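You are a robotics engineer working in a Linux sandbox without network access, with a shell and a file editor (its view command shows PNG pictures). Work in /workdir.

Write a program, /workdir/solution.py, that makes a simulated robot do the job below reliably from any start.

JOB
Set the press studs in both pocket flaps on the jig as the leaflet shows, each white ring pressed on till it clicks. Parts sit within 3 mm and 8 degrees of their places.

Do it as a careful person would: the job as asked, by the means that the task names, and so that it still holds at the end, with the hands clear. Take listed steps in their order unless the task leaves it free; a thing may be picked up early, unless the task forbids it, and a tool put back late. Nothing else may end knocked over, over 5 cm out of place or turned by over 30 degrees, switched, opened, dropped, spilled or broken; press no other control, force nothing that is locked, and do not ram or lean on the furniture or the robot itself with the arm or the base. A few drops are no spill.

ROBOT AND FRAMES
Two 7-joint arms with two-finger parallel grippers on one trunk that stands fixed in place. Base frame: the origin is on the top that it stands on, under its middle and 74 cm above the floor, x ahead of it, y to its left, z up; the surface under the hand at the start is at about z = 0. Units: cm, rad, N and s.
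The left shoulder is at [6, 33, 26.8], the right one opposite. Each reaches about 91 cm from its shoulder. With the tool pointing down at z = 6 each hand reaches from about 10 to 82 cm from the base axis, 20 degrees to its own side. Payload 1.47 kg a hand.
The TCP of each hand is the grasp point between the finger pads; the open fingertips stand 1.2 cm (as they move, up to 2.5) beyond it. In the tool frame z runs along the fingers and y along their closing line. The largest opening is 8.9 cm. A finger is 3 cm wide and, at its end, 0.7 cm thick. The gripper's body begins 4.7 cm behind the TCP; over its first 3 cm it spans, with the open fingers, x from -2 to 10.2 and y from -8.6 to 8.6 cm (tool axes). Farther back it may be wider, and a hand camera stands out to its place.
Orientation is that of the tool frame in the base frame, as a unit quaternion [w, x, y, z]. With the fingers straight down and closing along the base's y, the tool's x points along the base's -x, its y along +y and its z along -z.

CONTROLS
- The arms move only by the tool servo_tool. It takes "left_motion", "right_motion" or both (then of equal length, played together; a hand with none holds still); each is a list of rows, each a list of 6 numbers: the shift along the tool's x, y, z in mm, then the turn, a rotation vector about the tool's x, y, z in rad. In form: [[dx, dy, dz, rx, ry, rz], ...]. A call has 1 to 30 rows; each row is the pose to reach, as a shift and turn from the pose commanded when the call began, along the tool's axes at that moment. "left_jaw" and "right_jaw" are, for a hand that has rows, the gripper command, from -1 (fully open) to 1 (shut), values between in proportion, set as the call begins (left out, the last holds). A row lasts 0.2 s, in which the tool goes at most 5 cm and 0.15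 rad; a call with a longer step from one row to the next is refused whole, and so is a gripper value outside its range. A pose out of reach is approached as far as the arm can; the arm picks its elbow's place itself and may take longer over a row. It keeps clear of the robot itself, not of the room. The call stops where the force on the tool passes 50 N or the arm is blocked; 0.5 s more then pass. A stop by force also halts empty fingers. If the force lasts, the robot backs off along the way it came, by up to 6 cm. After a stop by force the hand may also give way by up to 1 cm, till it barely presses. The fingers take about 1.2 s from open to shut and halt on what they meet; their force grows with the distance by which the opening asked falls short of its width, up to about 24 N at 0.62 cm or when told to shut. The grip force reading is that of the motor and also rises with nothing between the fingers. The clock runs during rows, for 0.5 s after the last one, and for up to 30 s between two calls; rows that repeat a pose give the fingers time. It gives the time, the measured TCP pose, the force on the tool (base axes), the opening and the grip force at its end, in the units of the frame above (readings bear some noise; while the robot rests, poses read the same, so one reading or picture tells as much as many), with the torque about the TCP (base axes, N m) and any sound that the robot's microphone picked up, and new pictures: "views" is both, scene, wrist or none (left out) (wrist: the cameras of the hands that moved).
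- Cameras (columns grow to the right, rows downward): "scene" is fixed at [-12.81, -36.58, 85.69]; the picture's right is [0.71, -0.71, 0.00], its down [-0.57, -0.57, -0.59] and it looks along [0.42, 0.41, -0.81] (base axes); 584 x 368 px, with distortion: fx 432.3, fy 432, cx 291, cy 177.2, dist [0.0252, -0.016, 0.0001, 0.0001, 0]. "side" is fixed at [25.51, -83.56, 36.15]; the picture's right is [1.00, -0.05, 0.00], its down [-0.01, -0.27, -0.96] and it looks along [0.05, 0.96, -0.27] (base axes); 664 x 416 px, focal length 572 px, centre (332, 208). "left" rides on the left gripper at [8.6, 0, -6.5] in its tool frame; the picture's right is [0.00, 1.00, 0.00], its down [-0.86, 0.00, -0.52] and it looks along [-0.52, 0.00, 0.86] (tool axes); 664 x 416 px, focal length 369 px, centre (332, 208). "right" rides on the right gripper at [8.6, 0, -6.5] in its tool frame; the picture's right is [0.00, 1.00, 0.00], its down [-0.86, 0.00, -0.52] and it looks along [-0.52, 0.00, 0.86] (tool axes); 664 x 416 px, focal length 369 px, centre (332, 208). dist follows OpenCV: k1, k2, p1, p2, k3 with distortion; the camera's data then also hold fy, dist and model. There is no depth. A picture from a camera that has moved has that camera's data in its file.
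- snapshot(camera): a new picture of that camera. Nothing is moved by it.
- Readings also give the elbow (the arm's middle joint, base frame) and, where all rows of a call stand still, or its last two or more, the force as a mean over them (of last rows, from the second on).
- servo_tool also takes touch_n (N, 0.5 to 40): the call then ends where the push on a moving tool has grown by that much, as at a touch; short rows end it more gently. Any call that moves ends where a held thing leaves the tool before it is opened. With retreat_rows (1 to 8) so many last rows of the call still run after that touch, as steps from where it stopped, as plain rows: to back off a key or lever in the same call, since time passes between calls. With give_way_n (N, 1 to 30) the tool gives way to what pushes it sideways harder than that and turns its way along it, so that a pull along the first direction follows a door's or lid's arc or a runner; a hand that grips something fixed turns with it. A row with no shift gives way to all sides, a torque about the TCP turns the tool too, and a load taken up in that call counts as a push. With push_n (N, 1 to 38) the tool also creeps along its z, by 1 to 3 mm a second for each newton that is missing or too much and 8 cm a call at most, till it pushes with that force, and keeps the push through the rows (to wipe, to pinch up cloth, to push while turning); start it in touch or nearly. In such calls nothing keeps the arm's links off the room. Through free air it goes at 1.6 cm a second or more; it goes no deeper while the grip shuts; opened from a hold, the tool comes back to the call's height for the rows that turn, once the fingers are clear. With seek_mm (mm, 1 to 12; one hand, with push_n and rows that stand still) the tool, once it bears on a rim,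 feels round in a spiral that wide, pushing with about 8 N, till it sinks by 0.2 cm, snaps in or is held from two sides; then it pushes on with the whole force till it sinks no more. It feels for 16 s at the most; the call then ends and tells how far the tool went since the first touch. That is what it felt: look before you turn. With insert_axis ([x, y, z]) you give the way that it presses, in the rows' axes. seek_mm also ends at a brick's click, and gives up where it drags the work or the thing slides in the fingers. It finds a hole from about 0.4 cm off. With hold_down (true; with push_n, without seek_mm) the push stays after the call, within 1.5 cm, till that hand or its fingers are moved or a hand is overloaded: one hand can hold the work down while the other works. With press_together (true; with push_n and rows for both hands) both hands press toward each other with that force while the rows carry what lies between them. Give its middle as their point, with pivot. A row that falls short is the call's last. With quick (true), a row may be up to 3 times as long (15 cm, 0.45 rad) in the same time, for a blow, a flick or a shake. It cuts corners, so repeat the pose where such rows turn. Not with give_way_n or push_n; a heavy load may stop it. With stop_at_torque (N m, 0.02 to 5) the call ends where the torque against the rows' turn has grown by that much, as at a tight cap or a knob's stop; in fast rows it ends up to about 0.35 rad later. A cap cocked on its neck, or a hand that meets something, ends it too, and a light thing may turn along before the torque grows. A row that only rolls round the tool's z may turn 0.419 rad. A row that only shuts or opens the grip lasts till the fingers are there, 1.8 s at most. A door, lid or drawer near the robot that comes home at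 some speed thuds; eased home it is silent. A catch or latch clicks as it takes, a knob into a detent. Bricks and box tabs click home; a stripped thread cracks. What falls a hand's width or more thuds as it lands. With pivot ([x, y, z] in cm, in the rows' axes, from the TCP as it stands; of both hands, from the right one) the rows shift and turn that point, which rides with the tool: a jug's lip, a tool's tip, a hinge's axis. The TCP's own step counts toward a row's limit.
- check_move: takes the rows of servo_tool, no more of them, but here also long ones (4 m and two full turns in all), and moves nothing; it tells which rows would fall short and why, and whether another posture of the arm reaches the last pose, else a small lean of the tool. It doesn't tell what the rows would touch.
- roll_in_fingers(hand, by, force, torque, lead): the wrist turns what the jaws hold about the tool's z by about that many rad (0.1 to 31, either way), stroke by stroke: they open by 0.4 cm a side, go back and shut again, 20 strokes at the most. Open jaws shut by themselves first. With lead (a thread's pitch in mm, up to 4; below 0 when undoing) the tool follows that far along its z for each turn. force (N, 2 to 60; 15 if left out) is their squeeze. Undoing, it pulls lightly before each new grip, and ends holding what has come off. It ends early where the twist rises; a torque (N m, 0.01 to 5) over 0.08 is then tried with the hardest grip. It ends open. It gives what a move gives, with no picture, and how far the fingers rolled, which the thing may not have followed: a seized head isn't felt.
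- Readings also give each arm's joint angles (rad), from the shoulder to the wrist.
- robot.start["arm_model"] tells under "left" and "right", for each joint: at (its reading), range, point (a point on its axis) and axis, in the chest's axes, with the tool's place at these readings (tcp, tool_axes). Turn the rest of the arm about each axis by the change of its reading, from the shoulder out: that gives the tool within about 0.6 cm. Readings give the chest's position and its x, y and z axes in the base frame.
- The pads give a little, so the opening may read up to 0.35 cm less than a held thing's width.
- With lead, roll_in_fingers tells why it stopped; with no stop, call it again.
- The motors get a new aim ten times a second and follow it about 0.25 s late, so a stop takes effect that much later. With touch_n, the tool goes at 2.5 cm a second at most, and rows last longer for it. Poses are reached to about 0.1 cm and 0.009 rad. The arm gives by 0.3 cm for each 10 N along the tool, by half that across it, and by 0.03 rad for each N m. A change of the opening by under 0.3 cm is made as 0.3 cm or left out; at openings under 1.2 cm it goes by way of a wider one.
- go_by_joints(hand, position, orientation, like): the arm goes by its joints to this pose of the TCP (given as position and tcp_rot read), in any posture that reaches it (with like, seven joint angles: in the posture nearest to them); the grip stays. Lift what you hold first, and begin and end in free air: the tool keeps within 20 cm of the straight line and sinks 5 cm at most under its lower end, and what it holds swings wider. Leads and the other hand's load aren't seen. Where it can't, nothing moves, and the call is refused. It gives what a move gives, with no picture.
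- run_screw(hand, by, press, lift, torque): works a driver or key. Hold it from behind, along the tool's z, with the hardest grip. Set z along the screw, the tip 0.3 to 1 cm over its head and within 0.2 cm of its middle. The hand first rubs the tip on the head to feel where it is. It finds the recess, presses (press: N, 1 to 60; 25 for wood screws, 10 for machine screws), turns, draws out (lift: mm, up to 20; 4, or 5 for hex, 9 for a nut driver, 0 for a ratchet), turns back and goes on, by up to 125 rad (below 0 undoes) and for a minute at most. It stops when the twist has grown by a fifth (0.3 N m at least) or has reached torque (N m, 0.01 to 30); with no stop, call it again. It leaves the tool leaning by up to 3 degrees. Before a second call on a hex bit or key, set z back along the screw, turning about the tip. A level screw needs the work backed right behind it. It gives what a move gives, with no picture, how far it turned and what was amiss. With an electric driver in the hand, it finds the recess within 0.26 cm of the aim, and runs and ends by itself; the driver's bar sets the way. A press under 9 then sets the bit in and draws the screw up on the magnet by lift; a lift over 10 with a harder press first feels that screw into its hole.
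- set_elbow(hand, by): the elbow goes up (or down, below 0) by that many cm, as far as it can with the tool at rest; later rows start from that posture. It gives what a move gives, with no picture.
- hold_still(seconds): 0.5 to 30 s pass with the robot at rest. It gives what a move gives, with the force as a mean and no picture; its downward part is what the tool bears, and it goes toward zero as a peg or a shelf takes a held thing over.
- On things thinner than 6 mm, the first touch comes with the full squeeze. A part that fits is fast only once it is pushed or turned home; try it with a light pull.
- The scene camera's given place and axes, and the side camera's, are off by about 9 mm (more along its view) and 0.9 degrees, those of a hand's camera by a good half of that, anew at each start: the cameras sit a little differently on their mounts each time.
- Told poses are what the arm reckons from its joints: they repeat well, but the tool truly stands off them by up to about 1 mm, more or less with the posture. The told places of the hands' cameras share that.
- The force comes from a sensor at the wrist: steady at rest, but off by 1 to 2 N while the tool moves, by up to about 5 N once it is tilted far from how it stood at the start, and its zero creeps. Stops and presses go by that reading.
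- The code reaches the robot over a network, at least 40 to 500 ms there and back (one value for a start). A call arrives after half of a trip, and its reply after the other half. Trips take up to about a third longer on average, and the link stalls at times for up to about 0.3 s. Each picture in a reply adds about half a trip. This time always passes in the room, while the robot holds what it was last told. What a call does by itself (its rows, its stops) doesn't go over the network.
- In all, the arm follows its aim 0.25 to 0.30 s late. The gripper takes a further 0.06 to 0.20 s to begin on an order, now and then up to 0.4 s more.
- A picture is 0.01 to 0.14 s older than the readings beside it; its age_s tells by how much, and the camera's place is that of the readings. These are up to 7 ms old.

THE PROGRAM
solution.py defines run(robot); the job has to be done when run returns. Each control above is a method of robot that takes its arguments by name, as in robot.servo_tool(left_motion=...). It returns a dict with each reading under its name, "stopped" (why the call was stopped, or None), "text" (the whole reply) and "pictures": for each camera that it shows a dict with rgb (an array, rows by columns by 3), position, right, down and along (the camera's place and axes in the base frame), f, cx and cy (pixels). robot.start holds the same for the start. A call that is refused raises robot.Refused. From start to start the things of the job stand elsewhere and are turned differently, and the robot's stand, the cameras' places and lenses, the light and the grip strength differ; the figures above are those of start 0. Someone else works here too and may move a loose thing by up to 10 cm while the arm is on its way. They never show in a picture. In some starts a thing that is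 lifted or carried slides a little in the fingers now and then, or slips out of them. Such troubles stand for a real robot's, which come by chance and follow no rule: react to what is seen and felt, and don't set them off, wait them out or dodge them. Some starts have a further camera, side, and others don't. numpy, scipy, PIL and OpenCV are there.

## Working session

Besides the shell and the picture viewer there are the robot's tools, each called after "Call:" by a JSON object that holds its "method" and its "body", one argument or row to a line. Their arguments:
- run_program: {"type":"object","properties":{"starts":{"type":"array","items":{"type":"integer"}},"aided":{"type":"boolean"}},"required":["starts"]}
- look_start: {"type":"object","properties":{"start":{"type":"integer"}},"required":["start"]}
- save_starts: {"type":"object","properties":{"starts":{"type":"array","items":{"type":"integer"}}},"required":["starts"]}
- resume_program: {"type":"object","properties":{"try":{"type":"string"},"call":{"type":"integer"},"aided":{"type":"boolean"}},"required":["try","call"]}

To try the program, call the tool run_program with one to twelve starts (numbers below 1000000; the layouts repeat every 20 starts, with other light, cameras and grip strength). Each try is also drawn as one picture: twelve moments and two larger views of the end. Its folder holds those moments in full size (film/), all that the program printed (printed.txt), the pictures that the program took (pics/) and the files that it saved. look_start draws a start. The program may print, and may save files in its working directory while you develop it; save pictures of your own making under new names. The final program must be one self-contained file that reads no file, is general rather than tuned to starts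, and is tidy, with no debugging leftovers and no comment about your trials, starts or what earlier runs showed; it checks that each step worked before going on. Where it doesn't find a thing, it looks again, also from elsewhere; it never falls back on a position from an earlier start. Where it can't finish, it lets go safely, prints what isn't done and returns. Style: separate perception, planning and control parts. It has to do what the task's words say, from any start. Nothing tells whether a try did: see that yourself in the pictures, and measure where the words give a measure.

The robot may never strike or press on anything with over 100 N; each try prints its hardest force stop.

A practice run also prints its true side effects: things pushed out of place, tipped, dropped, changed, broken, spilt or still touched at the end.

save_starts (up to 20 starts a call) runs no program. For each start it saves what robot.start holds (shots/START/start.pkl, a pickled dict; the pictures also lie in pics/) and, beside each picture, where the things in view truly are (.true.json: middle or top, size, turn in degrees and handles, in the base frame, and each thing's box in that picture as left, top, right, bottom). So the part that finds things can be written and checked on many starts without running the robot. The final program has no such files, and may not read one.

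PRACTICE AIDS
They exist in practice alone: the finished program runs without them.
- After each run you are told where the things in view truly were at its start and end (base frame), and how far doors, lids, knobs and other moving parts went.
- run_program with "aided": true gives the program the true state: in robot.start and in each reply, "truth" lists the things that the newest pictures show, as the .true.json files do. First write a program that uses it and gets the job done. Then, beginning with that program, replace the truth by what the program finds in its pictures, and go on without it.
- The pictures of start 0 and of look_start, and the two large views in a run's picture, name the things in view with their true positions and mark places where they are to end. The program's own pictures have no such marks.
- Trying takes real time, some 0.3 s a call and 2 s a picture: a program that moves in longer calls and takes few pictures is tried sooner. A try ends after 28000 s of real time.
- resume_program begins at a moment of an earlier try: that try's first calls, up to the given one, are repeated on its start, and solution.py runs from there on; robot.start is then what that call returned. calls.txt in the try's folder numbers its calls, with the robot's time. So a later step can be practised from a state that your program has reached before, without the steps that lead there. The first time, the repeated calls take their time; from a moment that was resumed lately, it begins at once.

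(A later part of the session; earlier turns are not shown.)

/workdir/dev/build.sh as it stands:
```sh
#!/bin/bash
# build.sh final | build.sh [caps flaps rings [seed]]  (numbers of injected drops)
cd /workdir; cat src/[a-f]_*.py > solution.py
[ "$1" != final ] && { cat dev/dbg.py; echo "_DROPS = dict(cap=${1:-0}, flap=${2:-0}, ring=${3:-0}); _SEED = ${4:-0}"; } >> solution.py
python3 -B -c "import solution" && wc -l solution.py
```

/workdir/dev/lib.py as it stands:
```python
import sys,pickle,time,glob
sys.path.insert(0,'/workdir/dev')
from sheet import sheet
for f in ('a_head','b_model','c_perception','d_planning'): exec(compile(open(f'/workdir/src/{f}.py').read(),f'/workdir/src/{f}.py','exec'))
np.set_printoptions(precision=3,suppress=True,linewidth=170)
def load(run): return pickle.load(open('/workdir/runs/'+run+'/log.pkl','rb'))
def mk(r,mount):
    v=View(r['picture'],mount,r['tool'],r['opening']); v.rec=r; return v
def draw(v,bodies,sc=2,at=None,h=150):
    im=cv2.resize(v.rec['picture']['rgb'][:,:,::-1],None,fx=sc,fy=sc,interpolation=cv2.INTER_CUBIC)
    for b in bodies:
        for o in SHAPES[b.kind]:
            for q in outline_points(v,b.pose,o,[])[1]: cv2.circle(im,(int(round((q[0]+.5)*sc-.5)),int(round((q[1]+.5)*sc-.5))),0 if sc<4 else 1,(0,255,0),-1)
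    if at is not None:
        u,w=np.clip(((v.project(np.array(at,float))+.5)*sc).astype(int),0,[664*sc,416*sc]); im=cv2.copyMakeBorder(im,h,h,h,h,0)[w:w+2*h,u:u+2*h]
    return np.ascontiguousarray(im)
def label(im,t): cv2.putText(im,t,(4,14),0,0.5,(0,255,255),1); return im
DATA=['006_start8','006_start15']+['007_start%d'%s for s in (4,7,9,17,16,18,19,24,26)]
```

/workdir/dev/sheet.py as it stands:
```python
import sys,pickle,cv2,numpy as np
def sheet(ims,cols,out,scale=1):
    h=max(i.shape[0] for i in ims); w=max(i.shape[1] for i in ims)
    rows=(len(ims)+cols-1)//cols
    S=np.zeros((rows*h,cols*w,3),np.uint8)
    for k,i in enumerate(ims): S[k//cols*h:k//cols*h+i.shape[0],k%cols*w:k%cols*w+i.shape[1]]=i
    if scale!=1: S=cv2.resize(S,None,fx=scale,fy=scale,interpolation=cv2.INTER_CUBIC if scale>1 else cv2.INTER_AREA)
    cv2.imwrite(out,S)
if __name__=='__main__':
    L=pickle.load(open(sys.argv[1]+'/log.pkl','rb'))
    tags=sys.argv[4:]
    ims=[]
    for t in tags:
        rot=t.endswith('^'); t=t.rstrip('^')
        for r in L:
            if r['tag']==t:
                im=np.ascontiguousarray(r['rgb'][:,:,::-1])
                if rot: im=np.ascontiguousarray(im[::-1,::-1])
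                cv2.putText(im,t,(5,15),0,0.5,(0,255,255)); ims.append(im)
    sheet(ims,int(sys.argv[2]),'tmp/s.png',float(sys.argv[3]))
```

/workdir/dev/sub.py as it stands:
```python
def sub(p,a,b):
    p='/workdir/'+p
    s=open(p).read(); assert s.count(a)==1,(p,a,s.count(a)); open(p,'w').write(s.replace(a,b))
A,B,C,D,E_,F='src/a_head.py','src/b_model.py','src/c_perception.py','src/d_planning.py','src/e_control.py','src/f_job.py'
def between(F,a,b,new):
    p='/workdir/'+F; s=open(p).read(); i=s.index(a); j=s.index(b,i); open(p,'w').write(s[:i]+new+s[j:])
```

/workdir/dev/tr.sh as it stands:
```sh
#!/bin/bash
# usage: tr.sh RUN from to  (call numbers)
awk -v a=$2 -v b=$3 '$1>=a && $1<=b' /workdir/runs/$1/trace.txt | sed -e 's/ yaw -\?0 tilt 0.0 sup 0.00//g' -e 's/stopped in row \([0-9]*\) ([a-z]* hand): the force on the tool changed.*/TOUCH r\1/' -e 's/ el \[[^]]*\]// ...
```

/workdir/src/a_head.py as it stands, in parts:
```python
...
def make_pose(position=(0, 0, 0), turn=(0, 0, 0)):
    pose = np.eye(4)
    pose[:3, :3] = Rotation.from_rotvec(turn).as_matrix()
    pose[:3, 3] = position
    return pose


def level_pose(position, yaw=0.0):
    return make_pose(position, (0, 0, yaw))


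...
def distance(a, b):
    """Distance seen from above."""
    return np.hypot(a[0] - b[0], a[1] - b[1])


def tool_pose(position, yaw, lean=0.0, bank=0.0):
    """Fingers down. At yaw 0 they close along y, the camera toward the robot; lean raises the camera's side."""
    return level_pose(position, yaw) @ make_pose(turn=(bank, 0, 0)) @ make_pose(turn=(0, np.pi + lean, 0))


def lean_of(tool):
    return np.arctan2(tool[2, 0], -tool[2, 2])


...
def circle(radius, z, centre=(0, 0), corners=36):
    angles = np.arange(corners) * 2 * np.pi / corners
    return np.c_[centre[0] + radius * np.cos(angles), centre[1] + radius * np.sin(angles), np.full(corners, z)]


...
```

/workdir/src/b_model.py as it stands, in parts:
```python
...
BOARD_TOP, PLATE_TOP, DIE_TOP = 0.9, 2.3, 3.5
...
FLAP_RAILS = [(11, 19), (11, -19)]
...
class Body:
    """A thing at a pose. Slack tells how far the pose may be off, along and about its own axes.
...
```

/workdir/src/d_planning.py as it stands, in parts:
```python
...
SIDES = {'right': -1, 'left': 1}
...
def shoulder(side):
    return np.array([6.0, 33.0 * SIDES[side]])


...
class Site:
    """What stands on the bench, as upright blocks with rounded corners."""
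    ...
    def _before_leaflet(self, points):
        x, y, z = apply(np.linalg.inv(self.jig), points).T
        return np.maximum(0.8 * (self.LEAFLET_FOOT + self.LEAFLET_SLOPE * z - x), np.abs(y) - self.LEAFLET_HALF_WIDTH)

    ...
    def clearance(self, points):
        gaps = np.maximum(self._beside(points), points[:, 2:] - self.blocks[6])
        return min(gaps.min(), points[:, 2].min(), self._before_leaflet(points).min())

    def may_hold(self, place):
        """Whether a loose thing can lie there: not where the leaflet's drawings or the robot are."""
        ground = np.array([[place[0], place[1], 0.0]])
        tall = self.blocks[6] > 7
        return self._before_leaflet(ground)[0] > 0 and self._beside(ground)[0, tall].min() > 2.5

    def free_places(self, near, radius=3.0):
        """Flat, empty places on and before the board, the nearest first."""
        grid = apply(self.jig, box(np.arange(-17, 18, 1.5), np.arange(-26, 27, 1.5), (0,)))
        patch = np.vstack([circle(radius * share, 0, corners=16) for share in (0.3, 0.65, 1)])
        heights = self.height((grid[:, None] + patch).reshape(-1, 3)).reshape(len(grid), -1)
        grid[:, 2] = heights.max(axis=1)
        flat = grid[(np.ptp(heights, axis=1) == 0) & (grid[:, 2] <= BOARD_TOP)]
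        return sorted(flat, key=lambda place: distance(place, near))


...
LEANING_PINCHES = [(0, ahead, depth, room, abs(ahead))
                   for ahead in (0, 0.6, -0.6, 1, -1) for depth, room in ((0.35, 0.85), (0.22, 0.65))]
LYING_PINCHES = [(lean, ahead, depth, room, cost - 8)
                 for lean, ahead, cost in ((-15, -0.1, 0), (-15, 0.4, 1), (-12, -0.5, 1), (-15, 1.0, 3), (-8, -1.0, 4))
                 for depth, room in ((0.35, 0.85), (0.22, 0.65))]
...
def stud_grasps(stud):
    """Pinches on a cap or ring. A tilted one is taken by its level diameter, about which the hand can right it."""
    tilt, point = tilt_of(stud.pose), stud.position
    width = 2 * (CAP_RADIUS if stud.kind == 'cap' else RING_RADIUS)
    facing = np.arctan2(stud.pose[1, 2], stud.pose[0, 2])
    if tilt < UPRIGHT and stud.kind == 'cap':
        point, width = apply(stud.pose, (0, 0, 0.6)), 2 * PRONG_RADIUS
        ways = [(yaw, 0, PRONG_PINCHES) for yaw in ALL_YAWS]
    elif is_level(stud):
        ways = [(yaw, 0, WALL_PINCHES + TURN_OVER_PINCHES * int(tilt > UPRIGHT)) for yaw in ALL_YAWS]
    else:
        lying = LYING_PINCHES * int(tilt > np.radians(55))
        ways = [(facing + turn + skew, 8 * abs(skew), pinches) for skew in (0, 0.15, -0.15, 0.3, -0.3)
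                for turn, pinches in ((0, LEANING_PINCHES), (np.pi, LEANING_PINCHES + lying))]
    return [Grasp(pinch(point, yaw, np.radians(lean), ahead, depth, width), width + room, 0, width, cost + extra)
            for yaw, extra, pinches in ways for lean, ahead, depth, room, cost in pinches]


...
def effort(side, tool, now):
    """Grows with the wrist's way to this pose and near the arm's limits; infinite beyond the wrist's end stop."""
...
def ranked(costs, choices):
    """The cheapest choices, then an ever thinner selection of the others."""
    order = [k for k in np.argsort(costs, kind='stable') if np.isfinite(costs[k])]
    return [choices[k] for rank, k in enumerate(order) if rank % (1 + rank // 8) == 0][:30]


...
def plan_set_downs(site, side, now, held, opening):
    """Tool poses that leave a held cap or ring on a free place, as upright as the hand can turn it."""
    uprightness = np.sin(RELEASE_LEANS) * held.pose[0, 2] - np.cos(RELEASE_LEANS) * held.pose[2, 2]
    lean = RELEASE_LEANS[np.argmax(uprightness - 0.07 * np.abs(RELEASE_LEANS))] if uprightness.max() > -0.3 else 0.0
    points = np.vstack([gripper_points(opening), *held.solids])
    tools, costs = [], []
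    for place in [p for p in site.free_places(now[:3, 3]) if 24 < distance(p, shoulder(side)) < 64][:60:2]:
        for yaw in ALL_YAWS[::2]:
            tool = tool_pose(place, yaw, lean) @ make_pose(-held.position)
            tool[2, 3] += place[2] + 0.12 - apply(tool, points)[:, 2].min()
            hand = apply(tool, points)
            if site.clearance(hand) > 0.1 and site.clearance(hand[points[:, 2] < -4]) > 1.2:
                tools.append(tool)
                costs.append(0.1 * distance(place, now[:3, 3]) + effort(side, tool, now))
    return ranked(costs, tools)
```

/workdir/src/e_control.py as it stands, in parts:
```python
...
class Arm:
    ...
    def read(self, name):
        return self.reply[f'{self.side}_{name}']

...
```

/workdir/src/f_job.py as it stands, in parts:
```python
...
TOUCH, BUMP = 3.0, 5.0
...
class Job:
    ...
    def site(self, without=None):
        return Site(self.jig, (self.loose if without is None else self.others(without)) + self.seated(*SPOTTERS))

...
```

```bash
cd /workdir/dev; cat > ev.sh <<'EOF'
#!/bin/bash
awk -v a=$2 -v b=$3 '$1>=a && $1<=b' /workdir/runs/$1/trace.txt | grep "TILTED\|shove <\|pick <\|servo_tool.*stopped\|!! fetch\|put_down\|use left\|check:\|-> False" | sed -e 's/ el \[[^]]*\]//' -e 's/stopped in row \([0-9]*\) ([a-z]* hand): the force on the tool changed.*/TOUCH r\1/' -e 's/  */ /g' | uniq | cut -c1-${4:-150}
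EOF
chmod +x ev.sh; grep -c SNATCH ../runs/022*/trace.txt; ./ev.sh 022_start32 374 645; echo; ./ev.sh 022_start27 430 520 | head -30
```

```text
../runs/022_start22/trace.txt:1
../runs/022_start27/trace.txt:0
../runs/022_start32/trace.txt:1
382 614 TILTED cap [25.6, 0.3, 2.8] 132
395 630 pick <cap [25.88 0.24 3.06] yaw 144 tilt 129.9 sup 0.92> <SNATCH [25.8 0.25 5.47] y-90 l-0 open 2.1 cost 22.2>
400 642 put_down 
411 661 TILTED cap [16.4, 5.9, 0.5] 131
424 679 pick <cap [16.69 6. 0.73] yaw -127 tilt 128.5 sup 0.95> <grasp [16.69 6. 2.88] y-172 l-0 open 2.8 cost 0.0>
430 691 put_down 
441 708 TILTED cap [16.9, 4.0, 0.5] 132
454 724 pick <cap [17.09 4.34 0.75] yaw -78 tilt 130.8 sup 0.97> <grasp [17.09 4.34 3.03] y-119 l-0 open 2.6 cost 0.0>
461 743 put_down 
485 775 pick <cap [17.07 4.25 0.77] yaw -77 tilt 132.8 sup 0.96> <grasp [17.07 4.25 3.05] y-119 l-0 open 2.6 cost 0.0>
492 793 put_down 
494 796 servo_tool right [17.61, 5.21, 8.94] F [0.6, -0.6, 0.0] w 0.0 23.0 stopped in row 6 (right hand): the held thing left the tool; the commanded 
494 796 !! put_down Setback('stopped in row 6 (right hand): the held thing left the tool; the commanded pose is now the measured one')
494 796 !! fetch Setback('stopped in row 6 (right hand): the held thing left the tool; the commanded pose is now the measured one')
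514 821 pick <cap [14.35 -0.39 0.23] yaw -0 tilt 0.0 sup 1.00> <grasp [13.74 -0.91 2.93] y-140 l-0 open 1.6 cost 0.0>
532 853 TILTED cap [28.7, -6.4, 2.8] 131
545 869 pick <cap [28.87 -6.59 3.1 ] yaw 75 tilt 132.1 sup 0.93> <grasp [28.92 -7.59 5.38] y-87 l-0 open 2.6 cost 3.4>
550 882 put_down 
562 906 TILTED cap [46.8, -5.7, 1.4] 132
572 918 pick <cap [46.51 -5.54 1.71] yaw -8 tilt 133.4 sup 0.97> <grasp [46.51 -5.54 3.86] y-15 l-0 open 2.8 cost 0.0>
577 928 put_down 
586 939 TILTED cap [47.5, -6.2, 1.4] 131
596 951 pick <cap [47.2 -5.93 1.72] yaw 14 tilt 133.1 sup 1.00> <grasp [46.64 -5.71 3.86] y158 l-0 open 2.8 cost 1.8>
601 963 put_down 
622 999 -> False
638 1021 pick <cap [45.53 1.54 1.13] yaw -0 tilt 0.0 sup 1.00> <grasp [44.78 1.81 3.83] y160 l-0 open 1.6 cost 0.0>
643 1031 put_down 

440 816 TILTED cap [35.4, -6.9, 2.8] 132
453 835 pick <cap [35.36 -6.66 3.08] yaw -82 tilt 129.0 sup 0.99> <grasp [35.26 -7.97 5.2 ] y86 l-8 open 2.6 cost -1.6>
458 852 put_down 
461 859 servo_tool right [46.51, -13.99, 9.36] F [0.4, -0.3, 0.2] w 0.0 22.8 stopped in row 8 (right hand): the held thing left the tool; the commande
461 859 !! put_down Setback('stopped in row 8 (right hand): the held thing left the tool; the commanded pose is now the measured one')
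461 859 !! fetch Setback('stopped in row 8 (right hand): the held thing left the tool; the commanded pose is now the measured one')
470 876 TILTED cap [53.6, -18.3, 1.1] 60
495 927 !! fetch Setback('no cap could be taken')
```

```bash
cd /workdir/dev; cat > e16.py <<'EOF'
from sub import *
sub(D, """        lying = LYING_PINCHES * int(tilt > np.radians(55))
        ways = [(facing + turn + skew, 8 * abs(skew), pinches) for skew in (0, 0.15, -0.15, 0.3, -0.3)
                for turn, pinches in ((0, LEANING_PINCHES), (np.pi, LEANING_PINCHES + lying))]
""", """        lying = int(tilt > np.radians(55))
        ends = (0, 12 * lying, LEANING_PINCHES), (np.pi, 0, LEANING_PINCHES + LYING_PINCHES * lying)
        ways = [(facing + turn + skew, extra + 8 * abs(skew), pinches)
                for skew in (0, 0.15, -0.15, 0.3, -0.3) for turn, extra, pinches in ends]
""")
sub(D, "return self._before_leaflet(ground)[0] > 0 and", "return self._before_leaflet(ground)[0] > -1.5 and")
between(D, "    for place in [p for p in site.free_places", "    return ranked(costs, tools)\n\n\n# ====", "") if False else None
sub(D, """    for place in [p for p in site.free_places(now[:3, 3]) if 24 < distance(p, shoulder(side)) < 64][:60:2]:
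""", """    places = [place for place in site.free_places() if 24 < distance(place, shoulder(side)) < 64]
    detours = [0.1 * distance(place, now[:3, 3]) + 6 * (site.clearance(place + circle(13.5, 6)) < 0.1) for place in places]
    for place, detour in [(places[k], detours[k]) for k in np.argsort(detours)[:60:2]]:
""")
sub(D, "costs.append(0.1 * distance(place, now[:3, 3]) + effort(side, tool, now))", "costs.append(detour + effort(side, tool, now))")
sub(D, """    def free_places(self, near, radius=3.0):
        \"\"\"Flat, empty places on and before the board, the nearest first.\"\"\"
""", """    def free_places(self, radius=3.0):
        \"\"\"Flat, empty places on and before the board.\"\"\"
""")
sub(D, """        flat = grid[(np.ptp(heights, axis=1) == 0) & (grid[:, 2] <= BOARD_TOP)]
        return sorted(flat, key=lambda place: distance(place, near))
""", """        return grid[(np.ptp(heights, axis=1) == 0) & (grid[:, 2] <= BOARD_TOP)]
""")
sub(D, '''    """Tool poses that leave a held cap or ring on a free place, as upright as the hand can turn it."""''',
'''    """Tool poses that leave a held stud as upright as the hand can turn it, at best with room for the hand all round."""''')
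EOF
python3 e16.py; cat > t21.py <<'EOF'
from lib import *
for Jx,Jy in ((26.2,-9.5),(26.2,.5),(31.2,-9.5),(31.2,.5),(26.2,-20)):
    J=level_pose((Jx,Jy,0)); site=Site(J,[Body('flap',J@make_pose((x,y,2.42))) for x,y in FLAP_RAILS])
    for side in SIDES:
        P=[p for p in site.free_places() if 24<distance(p,shoulder(side))<64]; R=[(p-J[:3,3])[:2] for p in P if site.clearance(p+circle(13.5,6))>=.1]
        held=Body('cap',tool_pose((0,0,2.2),0,0)@make_pose(turn=(0,2.0,0))); t0=time.time(); T=plan_set_downs(site,side,tool_pose((Jx-3,Jy,9),-SIDES[side]*-1),held,2.9)
        print(Jx,Jy,side,len(P),len(R),len(T),(T[0][:3,3]-J[:3,3]).round(1),'%.0f %.1fs'%(np.degrees(lean_of(T[0])),time.time()-t0))
EOF
python3 t21.py; ./ev.sh 022_start27 0 240
```

```text
26.2 -9.5 right 148 54 20 [ 1.5 12.3  4. ] -26 0.4s
26.2 -9.5 left 136 44 20 [  2.3 -13.4   4. ] -26 0.4s
26.2 0.5 right 153 55 20 [-3.3 12.4  4. ] -26 0.3s
26.2 0.5 left 162 61 20 [ -3.3 -13.4   4. ] -26 0.4s
31.2 -9.5 right 182 69 20 [-3.  12.3  4. ] -26 0.4s
31.2 -9.5 left 168 53 20 [ -3.3 -13.4   4. ] -26 0.4s
31.2 0.5 right 187 66 20 [-3.3 12.4  4. ] -26 0.4s
31.2 0.5 left 190 69 20 [ -3.3 -13.4   4. ] -26 0.4s
26.2 -20 right 136 55 20 [-3.  12.3  4. ] -26 0.4s
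26.2 -20 left 101 35 20 [-7.2 10.9  4. ] -26 0.4s
 21 37 TILTED cap [32.1, 20.2, 1.9] 30
 28 46 pick <cap [43.39 9.75 1.11] yaw -0 tilt 0.0 sup 1.00> <grasp [43.79 9.06 3.8 ] y-60 l-0 open 1.6 cost 0.0>
 33 58 servo_tool right [43.83, 9.03, 8.97] F [0.0, -0.1, -0.1] w 0.0 22.7 stopped in row 8 (right hand): the held thing left the tool; the commanded 
 33 58 !! fetch Setback('stopped in row 8 (right hand): the held thing left the tool; the commanded pose is now the measured one')
 49 80 pick <cap [43.39 9.75 1.11] yaw -0 tilt 0.0 sup 1.00> <grasp [43.79 9.05 3.8 ] y-60 l-0 open 1.6 cost 0.0>
 58 101 servo_tool right [35.23, 3.69, 6.23] F [0.3, 0.1, 0.2] w 0.48 26.2 TOUCH r10
 80 137 -> False
 87 145 pick <cap [31.2 24.18 1.16] yaw -0 tilt 0.0 sup 1.00> <grasp [30.59 24.7 3.86] y140 l-0 open 1.6 cost 0.0>
 95 175 servo_tool right [35.26, -2.68, 9.05] F [0.8, 0.1, -0.3] w 0.0 22.2 stopped in row 22 (right hand): the held thing left the tool; the commande
104 188 TILTED cap [34.9, -0.7, 3.4] 62
117 208 pick <cap [34.89 -1.12 3.16] yaw 80 tilt 62.9 sup 0.99> <grasp [35.21 0.14 5.28] y-104 l-8 open 2.6 cost -4.0>
122 222 put_down 
138 252 pick <cap [44.3 -6.08 1.16] yaw -0 tilt 0.0 sup 1.00> <grasp [43.6 -5.68 3.86] y150 l-0 open 1.6 cost 0.0>
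148 280 servo_tool right [35.29, -2.78, 6.28] F [0.4, -0.3, -0.2] w 0.48 25.9 TOUCH r10
169 310 pick <cap [16.21 10.88 0.19] yaw -0 tilt 0.0 sup 1.00> <grasp [16.9 10.48 2.89] y-30 l-0 open 1.6 cost 0.0>
176 327 servo_tool right [26.9, 3.69, 9.01] F [0.4, 0.1, -0.4] w 0.0 21.9 stopped in row 9 (right hand): the held thing left the tool; the commanded p
185 342 TILTED cap [23.9, 5.8, 3.3] 94
198 361 pick <cap [24.26 5.45 3.27] yaw 134 tilt 93.9 sup 0.90> <grasp [23.59 6.14 5.4 ] y-46 l-12 open 2.6 cost -7.0>
203 377 put_down 
220 408 pick <cap [17.17 17.9 0.21] yaw -0 tilt 0.0 sup 1.00> <grasp [16.38 17.76 2.91] y-170 l-0 open 1.6 cost 0.0>
231 437 servo_tool right [26.87, 3.72, 6.27] F [0.7, -0.1, 0.2] w 0.48 26.5 TOUCH r11
```

```bash
cd /workdir/dev; python3 - <<'EOF'
import glob,re,collections,numpy as np
tot=collections.Counter(); slips=collections.defaultdict(list); big=[]
for d in sorted(glob.glob('/workdir/runs/01[2-9]*')+glob.glob('/workdir/runs/02*')):
    try: T=open(d+'/trace.txt').read().splitlines()
    except: continue
    s=int(d.split('start')[-1]); kind=None; incarry=False
    for l in T:
        w=l.split()
        if len(w)<4: continue
        if w[2]=='pick': kind=w[3][1:]; tot[s]+=1
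        if w[2]=='carry_over': incarry=True
        if w[2]=='refind' and incarry:
            st=np.array(l.split('step [')[1].rstrip(']').split(),float); incarry=False
            if np.abs(st[:3]).max()>.22: big.append((d[-11:],w[0],kind,st.round(2).tolist()))
        if w[2]=='servo_tool' and 'left the tool' in l and 'row 1 ' not in l: slips[s].append(d[-11:-8].strip('/_')+kind[0])
print({s:(tot[s],slips.get(s,'')) for s in sorted(tot)})
for b in big: print(*b)
EOF
```

```text
{2: (19, ''), 5: (10, ''), 6: (10, ''), 7: (11, ['01r']), 10: (11, ''), 11: (11, ['012r']), 12: (10, ''), 13: (11, ['012r']), 14: (28, ''), 15: (10, ''), 16: (10, ''), 17: (11, ''), 18: (10, ''), 19: (10, ''), 20: (43, ''), 21: (29, ['018f']), 22: (60, ''), 23: (41, ['017f']), 24: (39, ''), 25: (13, ['014c', '014c']), 27: (37, ['018c', '018c', '018r', '022c', '022c', '022c', '022c', '022c']), 29: (22, ''), 30: (44, ''), 31: (19, ''), 32: (73, ['013f', '022c']), 33: (20, ''), 39: (27, ['013c'])}
013_start14 144 cap [-0.0, -0.01, -0.28, 0.0, -0.0, -0.0]
014_start20 308 flap [0.31, 0.07, 0.56, -0.01, 0.13, -0.01]
016_start14 131 cap [-0.0, -0.01, -0.26, -0.0, -0.0, 0.0]
018_start27 196 cap [0.4, 0.11, 0.12, 0.01, -0.07, 0.0]
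018_start31 67 cap [0.34, -0.04, 0.07, 0.0, -0.07, 0.0]
021_start30 63 cap [0.0, 0.32, -0.01, 0.01, 0.02, -0.0]
```

```bash
cd /workdir/dev; ./build.sh; cat x_drop.py >> ../solution.py; echo "_KIND, _N = 'ring', 10" >> ../solution.py
```

```text
1608 solution.py
```

Call:
{"method": "run_program", "body": {
  "starts": [22,24,31,35],
  "aided": true
}}

```text
start 22: the program ran to its end; ended at 1196 s after 675 calls; force stops 0; side effects: none; picture: runs/023_start22/film.png
truly, at the start (base frame, cm): sewn pocket flap middle [42.2, 19.5, 2.4], turned -87.0 degrees; sewn pocket flap middle [42.2, -18.5, 2.4], turned -93.0 degrees; stud cap middle [18.5, -0.7, 0.7], turned -18.0 degrees; stud cap middle [28.6, 27.6, 1.6], turned -31.0 degrees; stud cap middle [49.3, 17.0, 1.6], turned 178.0 degrees; stud cap middle [49.3, 10.3, 1.6], turned 168.0 degrees; stud ring middle [25.7, -15.0, 1.9], turned -90.0 degrees; stud ring middle [25.7, -21.0, 1.9], turned -90.0 degrees; stud ring middle [31.7, -15.0, 1.9], turned -90.0 degrees; stud ring middle [31.7, -21.0, 1.9], turned -90.0 degrees; press stud leaflet middle [63.5, 1.5, 13.3], turned -90.0 degrees; press stud board middle [36.2, 0.5, 1.2], turned -90.0 degrees; stud jig middle [31.2, 0.5, 2.5], turned -90.0 degrees
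truly, at the end (base frame, cm): sewn pocket flap middle [35.5, 0.4, 3.8], turned -90.0 degrees; sewn pocket flap middle [27.1, 0.4, 3.8], turned -90.0 degrees; stud cap middle [25.9, -2.7, 4.0], turned 138.0 degrees; stud cap middle [25.9, 3.7, 4.0], turned 8.0 degrees; stud cap middle [34.4, -2.7, 4.0], turned -134.0 degrees; stud cap middle [34.4, 3.7, 4.0], turned -134.0 degrees; stud ring middle [34.4, -2.7, 4.3], turned -96.0 degrees; stud ring middle [31.7, -1.7, 2.7], turned -63.0 degrees; stud ring middle [34.4, 3.7, 4.3], turned -87.0 degrees; stud ring middle [25.9, 3.7, 4.3], turned -94.0 degrees; press stud leaflet middle [63.5, 1.5, 13.3], turned -90.0 degrees; press stud board middle [36.2, 0.5, 1.2], turned -90.0 degrees; stud jig middle [31.2, 0.5, 2.5], turned -90.0 degrees
0 calls 266 281 []
1 calls 285 372 []
2 calls 376 425 []
STUCK ['the fingers met something be', 'the fingers met something be', 'a ring had to be pushed free', 'a ring had to be pushed free', 'a ring had to be pushed free', 'no ring could be taken', 'no ring could be taken', 'no ring could be taken']

start 24: the program ran to its end; ended at 1273 s after 764 calls; force stops 0; side effects: none; picture: runs/023_start24/film.png
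truly, at the start (base frame, cm): sewn pocket flap middle [42.2, 14.5, 2.4], turned -87.0 degrees; sewn pocket flap middle [42.2, -23.5, 2.4], turned -93.0 degrees; stud cap middle [25.4, 23.8, 1.6], turned -54.0 degrees; stud cap middle [19.3, 17.8, 1.0], turned 156.0 degrees; stud cap middle [50.7, 14.2, 1.6], turned 30.0 degrees; stud cap middle [32.5, 15.8, 2.0], turned 32.0 degrees; stud ring middle [25.7, -20.0, 1.9], turned -90.0 degrees; stud ring middle [25.7, -26.0, 1.9], turned -90.0 degrees; stud ring middle [31.7, -20.0, 1.9], turned -90.0 degrees; stud ring middle [31.7, -26.0, 1.9], turned -90.0 degrees; press stud leaflet middle [63.7, -3.7, 13.3], turned -91.0 degrees; press stud board middle [36.2, -4.5, 1.2], turned -90.0 degrees; stud jig middle [31.2, -4.5, 2.5], turned -90.0 degrees
truly, at the end (base frame, cm): sewn pocket flap middle [35.7, -4.5, 3.8], turned -90.0 degrees; sewn pocket flap middle [27.2, -4.5, 3.8], turned -90.0 degrees; stud cap middle [26.0, -7.7, 4.0], turned -17.0 degrees; stud cap middle [26.1, -1.3, 4.0], turned 2.0 degrees; stud cap middle [34.5, -7.7, 4.0], turned 68.0 degrees; stud cap middle [34.5, -1.3, 4.0], turned 116.0 degrees; stud ring middle [34.5, -7.7, 4.3], turned -87.0 degrees; stud ring middle [30.7, -2.7, 3.3], turned -89.0 degrees; stud ring middle [34.5, -1.3, 4.3], turned -93.0 degrees; stud ring middle [26.1, -1.3, 4.3], turned -92.0 degrees; press stud leaflet middle [63.7, -3.7, 13.3], turned -91.0 degrees; press stud board middle [36.2, -4.5, 1.2], turned -90.0 degrees; stud jig middle [31.2, -4.5, 2.5], turned -90.0 degrees
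0 calls 340 355 []
1 calls 359 379 []
STUCK ['no ring could be taken', 'a ring had to be pushed free', 'a ring had to be pushed free', 'a ring had to be pushed free', 'no ring could be taken', 'no ring could be taken', 'no ring could be taken', 'no ring could be taken']

start 31: the program ran to its end; ended at 1161 s after 727 calls; force stops 0; side effects: none; picture: runs/023_start31/film.png
truly, at the start (base frame, cm): sewn pocket flap middle [37.2, 9.5, 2.4], turned -87.0 degrees; sewn pocket flap middle [37.2, -28.5, 2.4], turned -93.0 degrees; stud cap middle [17.9, 2.4, 1.6], turned 131.0 degrees; stud cap middle [24.4, 17.3, 1.6], turned -85.0 degrees; stud cap middle [46.1, 0.0, 1.6], turned 120.0 degrees; stud cap middle [45.7, -12.0, 1.6], turned -176.0 degrees; stud ring middle [20.7, -25.0, 1.9], turned -90.0 degrees; stud ring middle [20.7, -31.0, 1.9], turned -90.0 degrees; stud ring middle [26.7, -25.0, 1.9], turned -90.0 degrees; stud ring middle [26.7, -31.0, 1.9], turned -90.0 degrees; press stud leaflet middle [59.3, -5.9, 13.3], turned -88.0 degrees; press stud board middle [31.2, -9.5, 1.2], turned -90.0 degrees; stud jig middle [26.2, -9.5, 2.5], turned -90.0 degrees
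truly, at the end (base frame, cm): sewn pocket flap middle [22.2, -9.4, 3.8], turned -89.0 degrees; sewn pocket flap middle [30.5, -9.5, 3.8], turned -89.0 degrees; stud cap middle [21.0, -6.2, 4.0], turned -168.0 degrees; stud cap middle [21.0, -12.6, 4.0], turned -45.0 degrees; stud cap middle [29.4, -12.7, 4.0], turned 148.0 degrees; stud cap middle [29.3, -6.3, 4.0], turned -88.0 degrees; stud ring middle [21.0, -6.2, 4.3], turned -87.0 degrees; stud ring middle [26.8, -12.8, 2.7], turned 155.0 degrees; stud ring middle [29.3, -6.3, 4.3], turned -86.0 degrees; stud ring middle [29.4, -12.7, 4.3], turned -87.0 degrees; press stud board middle [31.2, -9.5, 1.2], turned -90.0 degrees; press stud leaflet middle [59.3, -5.9, 13.3], turned -88.0 degrees; stud jig middle [26.2, -9.5, 2.5], turned -90.0 degrees
0 calls 281 297 []
1 calls 302 330 []
2 calls 334 354 []
3 calls 359 382 []
STUCK ['a ring had to be pushed free', 'no ring could be taken', 'a ring had to be pushed free', 'no ring could be taken', 'no ring could be taken', 'no ring could be taken', 'no ring could be taken', 'no ring could be taken']

start 35: the program ran to its end; ended at 1810 s after 969 calls; force stops 0; side effects: none; picture: runs/023_start35/film.png
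truly, at the start (base frame, cm): sewn pocket flap middle [42.2, 24.5, 2.4], turned -87.0 degrees; sewn pocket flap middle [42.2, -13.5, 2.4], turned -93.0 degrees; stud cap middle [30.4, 33.8, 1.6], turned 77.0 degrees; stud cap middle [25.8, 31.0, 1.6], turned -117.0 degrees; stud cap middle [49.4, 13.2, 1.6], turned -99.0 degrees; stud cap middle [49.6, 20.4, 1.6], turned -149.0 degrees; stud ring middle [25.7, -10.0, 1.9], turned -90.0 degrees; stud ring middle [25.7, -16.0, 1.9], turned -90.0 degrees; stud ring middle [31.7, -10.0, 1.9], turned -90.0 degrees; stud ring middle [31.7, -16.0, 1.9], turned -90.0 degrees; stud jig middle [31.2, 5.5, 2.5], turned -90.0 degrees; press stud board middle [36.2, 5.5, 1.2], turned -90.0 degrees; press stud leaflet middle [64.2, 4.1, 13.3], turned -91.0 degrees
truly, at the end (base frame, cm): sewn pocket flap middle [35.6, 5.6, 3.8], turned -90.0 degrees; sewn pocket flap middle [27.2, 5.6, 3.8], turned -89.0 degrees; stud cap middle [26.0, 8.8, 4.0], turned -167.0 degrees; stud cap middle [26.0, 2.4, 4.0], turned -46.0 degrees; stud cap middle [34.4, 8.8, 4.0], turned -51.0 degrees; stud cap middle [34.4, 2.4, 4.0], turned -90.0 degrees; stud ring middle [34.4, 2.4, 4.3], turned -91.0 degrees; stud ring middle [31.7, 10.2, 2.7], turned -74.0 degrees; stud ring middle [34.4, 8.8, 4.3], turned -108.0 degrees; stud ring middle [26.0, 8.8, 4.3], turned -86.0 degrees; press stud leaflet middle [64.2, 4.1, 13.3], turned -91.0 degrees; press stud board middle [36.2, 5.5, 1.2], turned -90.0 degrees; stud jig middle [31.2, 5.5, 2.5], turned -90.0 degrees
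0 calls 348 363 []
1 calls 367 390 []
2 calls 394 414 []
3 calls 418 497 []
4 calls 501 521 []
5 calls 525 545 []
6 calls 549 569 []
7 calls 573 593 []
8 calls 597 617 []
9 calls 621 673 []
STUCK ['no ring could be taken', 'no ring could be taken', 'no ring could be taken', 'no ring could be taken', 'no ring could be taken', 'no ring could be taken', 'no ring could be taken', 'no ring could be taken']
```

```bash
cd /workdir/dev; ./ev.sh 023_start24 380 560 170 | head -24; echo; ./ev.sh 023_start22 426 520 170| head -12; echo; ./tr.sh 023_start35 676 730 150 | grep "spot_loose\|look_cl\|->" | head -14; for r in 24 22 35 31; do grep -n "look_closely" ../runs/023_start$r/trace.txt | tail -1 | cut -c1-100; python3 -c "
from lib import *
L=load('023_start$r')['views']; print([k for k,r in enumerate(L) if r['tag']=='look_closely'][-4:],len(L))"; done
```

```text
391 617 TILTED ring [30.7, -3.5, 3.3] 90
404 634 pick <ring [30.72 -3.43 3.22] yaw -179 tilt 85.7 sup 0.67> <SNATCH [30.78 -3.43 6.42] y-90 l-0 open 1.5 cost 29.5>
406 640 -> False
435 695 -> False
444 712 !! fetch Setback('no ring could be taken')
464 743 shove <ring [30.8 -3.44 3.18] yaw 0 tilt 91.4 sup 0.72>
468 754 servo_tool right [30.58, -4.14, 5.81] F [0.7, -2.0, -0.1] w 0.0 22.4 TOUCH r11
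468 754 !! fetch Setback('a ring had to be pushed free')
477 769 TILTED ring [30.7, -2.4, 3.2] 90
489 786 shove <ring [30.75 -2.4 3.17] yaw 1 tilt 91.4 sup 0.78>
493 797 servo_tool right [30.42, -3.94, 5.83] F [0.9, -1.0, -0.2] w 0.0 22.5 TOUCH r8
493 797 !! fetch Setback('a ring had to be pushed free')
515 830 shove <ring [30.76 -2.4 3.18] yaw 2 tilt 91.9 sup 0.73>
520 847 servo_tool right [31.99, -3.86, 5.86] F [-0.3, -1.6, 0.1] w 0.0 22.1 TOUCH r8
520 847 !! fetch Setback('a ring had to be pushed free')
529 861 TILTED ring [30.7, -2.7, 3.3] 90
542 877 pick <ring [30.76 -2.63 3.21] yaw 1 tilt 92.0 sup 0.73> <SNATCH [30.77 -2.62 6.41] y-80 l-0 open 1.6 cost 30.0>
544 884 -> False

437 735 TILTED ring [31.3, -0.1, 2.7] 180
444 743 pick <ring [31.32 -0.1 2.64] yaw -0 tilt 180.0 sup 0.93> <grasp [30.14 -0.1 5.05] y-180 l56 open 3.0 cost -15.0>
448 757 servo_tool right [30.17, -0.03, 5.65] F [0.2, 0.9, -0.7] w 2.96 0.0 TOUCH r12
448 757 !! fetch Setback('the fingers met something beside the ring')
465 784 pick <ring [31.35 -0.1 2.63] yaw -0 tilt 180.0 sup 0.93> <grasp [32.54 -0.1 5.04] y-0 l56 open 3.0 cost -15.0>
468 794 servo_tool right [32.53, -0.03, 5.67] F [0.7, -2.1, 3.0] w 2.96 0.4 TOUCH r13
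468 794 !! fetch Setback('the fingers met something beside the ring')
483 818 shove <ring [31.33 -0.1 2.65] yaw -0 tilt 180.0 sup 0.96>
487 832 servo_tool right [30.69, 2.23, 5.41] F [0.0, 0.2, -0.9] w 0.0 20.2 TOUCH r11
488 835 !! fetch Setback('a ring had to be pushed free')
498 854 TILTED ring [31.4, -1.3, 2.7] 180
504 862 shove <ring [31.39 -1.33 2.68] yaw -136 tilt 175.9 sup 0.84>

685 1240 spot_loose v172 -> []
688 1244 spot_loose v173 -> []
691 1251 spot_loose v174 -> []
694 1256 spot_loose v175 -> []
697 1264 spot_loose v176 -> []
701 1273 spot_loose v177 -> []
704 1280 spot_loose v178 -> []
707 1286 spot_loose v179 -> []
710 1292 spot_loose v180 -> []
718 1306 spot_loose v183 -> []
721 1310 spot_loose v184 -> []
724 1316 spot_loose v185 -> []
727 1321 spot_loose v186 -> []
730 1329 spot_loose v187 -> []
556:743  1239   look_closely <ring [ 31.74 -19.4    1.89] yaw -0 tilt 0.0 sup 0.00>
[209, 210, 211, 212] 216
556:644  1137   look_closely <ring [31.81 -1.71  2.69] yaw -0 tilt 0.0 sup 0.00>
[161, 162, 169, 170] 179
724:915  1702   look_closely <ring [31.63 -9.49  1.79] yaw -0 tilt 0.0 sup 0.00>
[248, 249, 250, 251] 266
534:715  1144   look_closely <ring [ 26.72 -12.85   2.69] yaw -0 tilt 0.0 sup 0.00>
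[147, 148, 202, 203] 206
```

```bash
cd /workdir; wc -l src/*.py; cat src/a_head.py src/b_model.py
```

```text
   94 src/a_head.py
   89 src/b_model.py
  362 src/c_perception.py
  357 src/d_planning.py
  137 src/e_control.py
  469 src/f_job.py
 1508 total
"""Sets the press studs in both pocket flaps: caps into the dies, flaps over the prongs, rings pressed on.

Lengths are in cm, angles in rad, forces in N. A pose is a 4 x 4 matrix in the base frame.
"""
import copy
from contextlib import suppress
from itertools import product

import cv2
import numpy as np
from scipy.ndimage import gaussian_filter1d, map_coordinates
from scipy.spatial.transform import Rotation


# ======================================================================================================
# Geometry
# ======================================================================================================

def wrap(angle):
    return (angle + np.pi) % (2 * np.pi) - np.pi


def make_pose(position=(0, 0, 0), turn=(0, 0, 0)):
    pose = np.eye(4)
    pose[:3, :3] = Rotation.from_rotvec(turn).as_matrix()
    pose[:3, 3] = position
    return pose


def level_pose(position, yaw=0.0):
    return make_pose(position, (0, 0, yaw))


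def pose_step(origin, pose):
    """Shift and rotation vector that lead from origin to pose, in origin's axes."""
    step = np.linalg.solve(origin, pose)
    return np.r_[step[:3, 3], Rotation.from_matrix(step[:3, :3]).as_rotvec()]


def stepped(pose, step):
    return pose @ make_pose(step[:3], step[3:])


def apply(pose, points):
    return np.asarray(points, float) @ pose[:3, :3].T + pose[:3, 3]


def yaw_of(pose):
    """Turn about the vertical, read from the y axis so that a lean about that axis does not change it."""
    return np.arctan2(-pose[0, 1], pose[1, 1])


def tilt_of(pose):
    return np.arccos(np.clip(pose[2, 2], -1, 1))


def distance(a, b):
    """Distance seen from above."""
    return np.hypot(a[0] - b[0], a[1] - b[1])


def tool_pose(position, yaw, lean=0.0, bank=0.0):
    """Fingers down. At yaw 0 they close along y, the camera toward the robot; lean raises the camera's side."""
    return level_pose(position, yaw) @ make_pose(turn=(bank, 0, 0)) @ make_pose(turn=(0, np.pi + lean, 0))


def lean_of(tool):
    return np.arctan2(tool[2, 0], -tool[2, 2])


def bank_of(tool):
    return np.arcsin(tool[2, 1])


def shifted(pose, shift):
    return make_pose(shift) @ pose


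def at_least(pose, height):
    return shifted(pose, (0, 0, max(height - pose[2, 3], 0)))


def box(xs, ys, zs):
    return np.array([(x, y, z) for x in xs for y in ys for z in zs], float)


def circle(radius, z, centre=(0, 0), corners=36):
    angles = np.arange(corners) * 2 * np.pi / corners
    return np.c_[centre[0] + radius * np.cos(angles), centre[1] + radius * np.sin(angles), np.full(corners, z)]


def lathe(*profile):
    return np.vstack([circle(radius, z) for radius, z in profile])


# ======================================================================================================
# The things, by their dimensions
# ======================================================================================================

FULL_OPENING = 8.89

# The jig's frame lies on the bench under the middle of its plate, x pointing from the dies to their stops.
BOARD_TOP, PLATE_TOP, DIE_TOP = 0.9, 2.3, 3.5
DIE_ROWS = (3.2, -5.2)
HOLE_SPAN = 3.2
DIES = [(x, y) for x in DIE_ROWS for y in (HOLE_SPAN, -HOLE_SPAN)]
FLAP_RAILS = [(11, 19), (11, -19)]

# A cap's frame lies in the middle of its head, z along the prong. A ring's lies in its middle, z toward the
# grooved face. A flap's lies in its middle, x toward the straight edge.
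CAP_RADIUS, CAP_BOTTOM, CAP_FACE, CAP_TIP, PRONG_RADIUS = 0.99, -0.25, 0.08, 1.15, 0.24
RING_RADIUS, RING_HALF = 0.945, 0.39
FLAP_HALF_WIDTH, FLAP_HALF_LENGTH, FLAP_HALF, FLAP_HOLES = 2.935, 6.72, 0.12, -1.215
FLAP_CORNERS = [(x, side * y) for side in (1, -1)
                for x, y in ((FLAP_HALF_WIDTH, FLAP_HALF_LENGTH), (-0.165, FLAP_HALF_LENGTH), (-FLAP_HALF_WIDTH, 3.81))]

SEAT_HEIGHT = {'cap': 3.55, 'ring': 4.28, 'flap': 3.74}


class Outline:
    """Convex solids whose common outline shows as a step in a colour channel.

    Polarity is +1 where the channel is higher outside, -1 where it is higher inside, 0 where it may be either.
    Face is +1 or -1 for an outline that shows only from that side along the thing's z.
    """

    def __init__(self, solids, channel, polarity, face=0):
        self.solids, self.channel, self.polarity, self.face = solids, channel, polarity, face


def rest_solids(x, y):
    ys = np.sign(y) * np.array([3.0, 6.38])
    return [box((x + 2.79, x + 4.32), ys, (PLATE_TOP, 3.58)), box((x + 4.32, x + 4.78), ys, (PLATE_TOP, 4.1))]


def prong_solid(foot):
    return lathe((PRONG_RADIUS, foot), (PRONG_RADIUS, 0.85), (0.1, CAP_TIP))


SHAPES = {
    'jig': ([Outline([solid for die in DIES for solid in rest_solids(*die)], 'light', 1)]
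            + [Outline([circle(1.3, DIE_TOP, die)], 'light', 0) for die in DIES]),
    'cap': [Outline([lathe((0.3, CAP_BOTTOM), (0.7, -0.19), (CAP_RADIUS, -0.08), (CAP_RADIUS, CAP_FACE)),
                     prong_solid(CAP_FACE)], 'blue', -1)],
    'prong': [Outline([prong_solid(0.3)], 'blue', -1)],
    'ring': [Outline([lathe((RING_RADIUS, -RING_HALF), (RING_RADIUS, 0.31), (0.87, RING_HALF))], 'light', 0),
             Outline([circle(0.69, RING_HALF)], 'light', 1, face=1),
             Outline([circle(0.40, 0.28)], 'light', -1, face=1),
             Outline([circle(0.275, 0.28)], 'light', 1, face=1),
             Outline([circle(0.325, -RING_HALF)], 'light', 1, face=-1)],
    'flap': ([Outline([np.array([(x, y, z) for x, y in FLAP_CORNERS for z in (-FLAP_HALF, FLAP_HALF)])], 'red', -1)]
             + [Outline([circle(0.24, 0, (FLAP_HOLES, y))], 'red', 1) for y in (HOLE_SPAN, -HOLE_SPAN)]),
}


def fingertip_reach(opening):
    """How far the fingertips stand beyond the TCP."""
    return np.interp(opening, [0, 0.8, 2, 3.1, 4.4, 5.8, 7.3, 8.9], [2.43, 2.49, 2.5, 2.45, 2.35, 2.13, 1.76, 1.23])


class Body:
    """A thing at a pose. Slack tells how far the pose may be off, along and about its own axes.

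    Support is the share of its outline that pictures bear out, evidence the points borne out less the others.
    """

    def __init__(self, kind, pose, slack=(0, 0, 0, 0, 0, 0), support=0.0):
        self.kind, self.pose, self.slack = kind, pose, np.array(slack, float)
        self.support, self.evidence = support, 0

    @property
    def position(self):
        return self.pose[:3, 3]

    @property
    def solids(self):
        return [apply(self.pose, solid) for solid in SHAPES[self.kind][0].solids]

    @property
    def underside(self):
        """How far below its position it rests."""
        return self.position[2] - np.vstack(self.solids)[:, 2].min()
```

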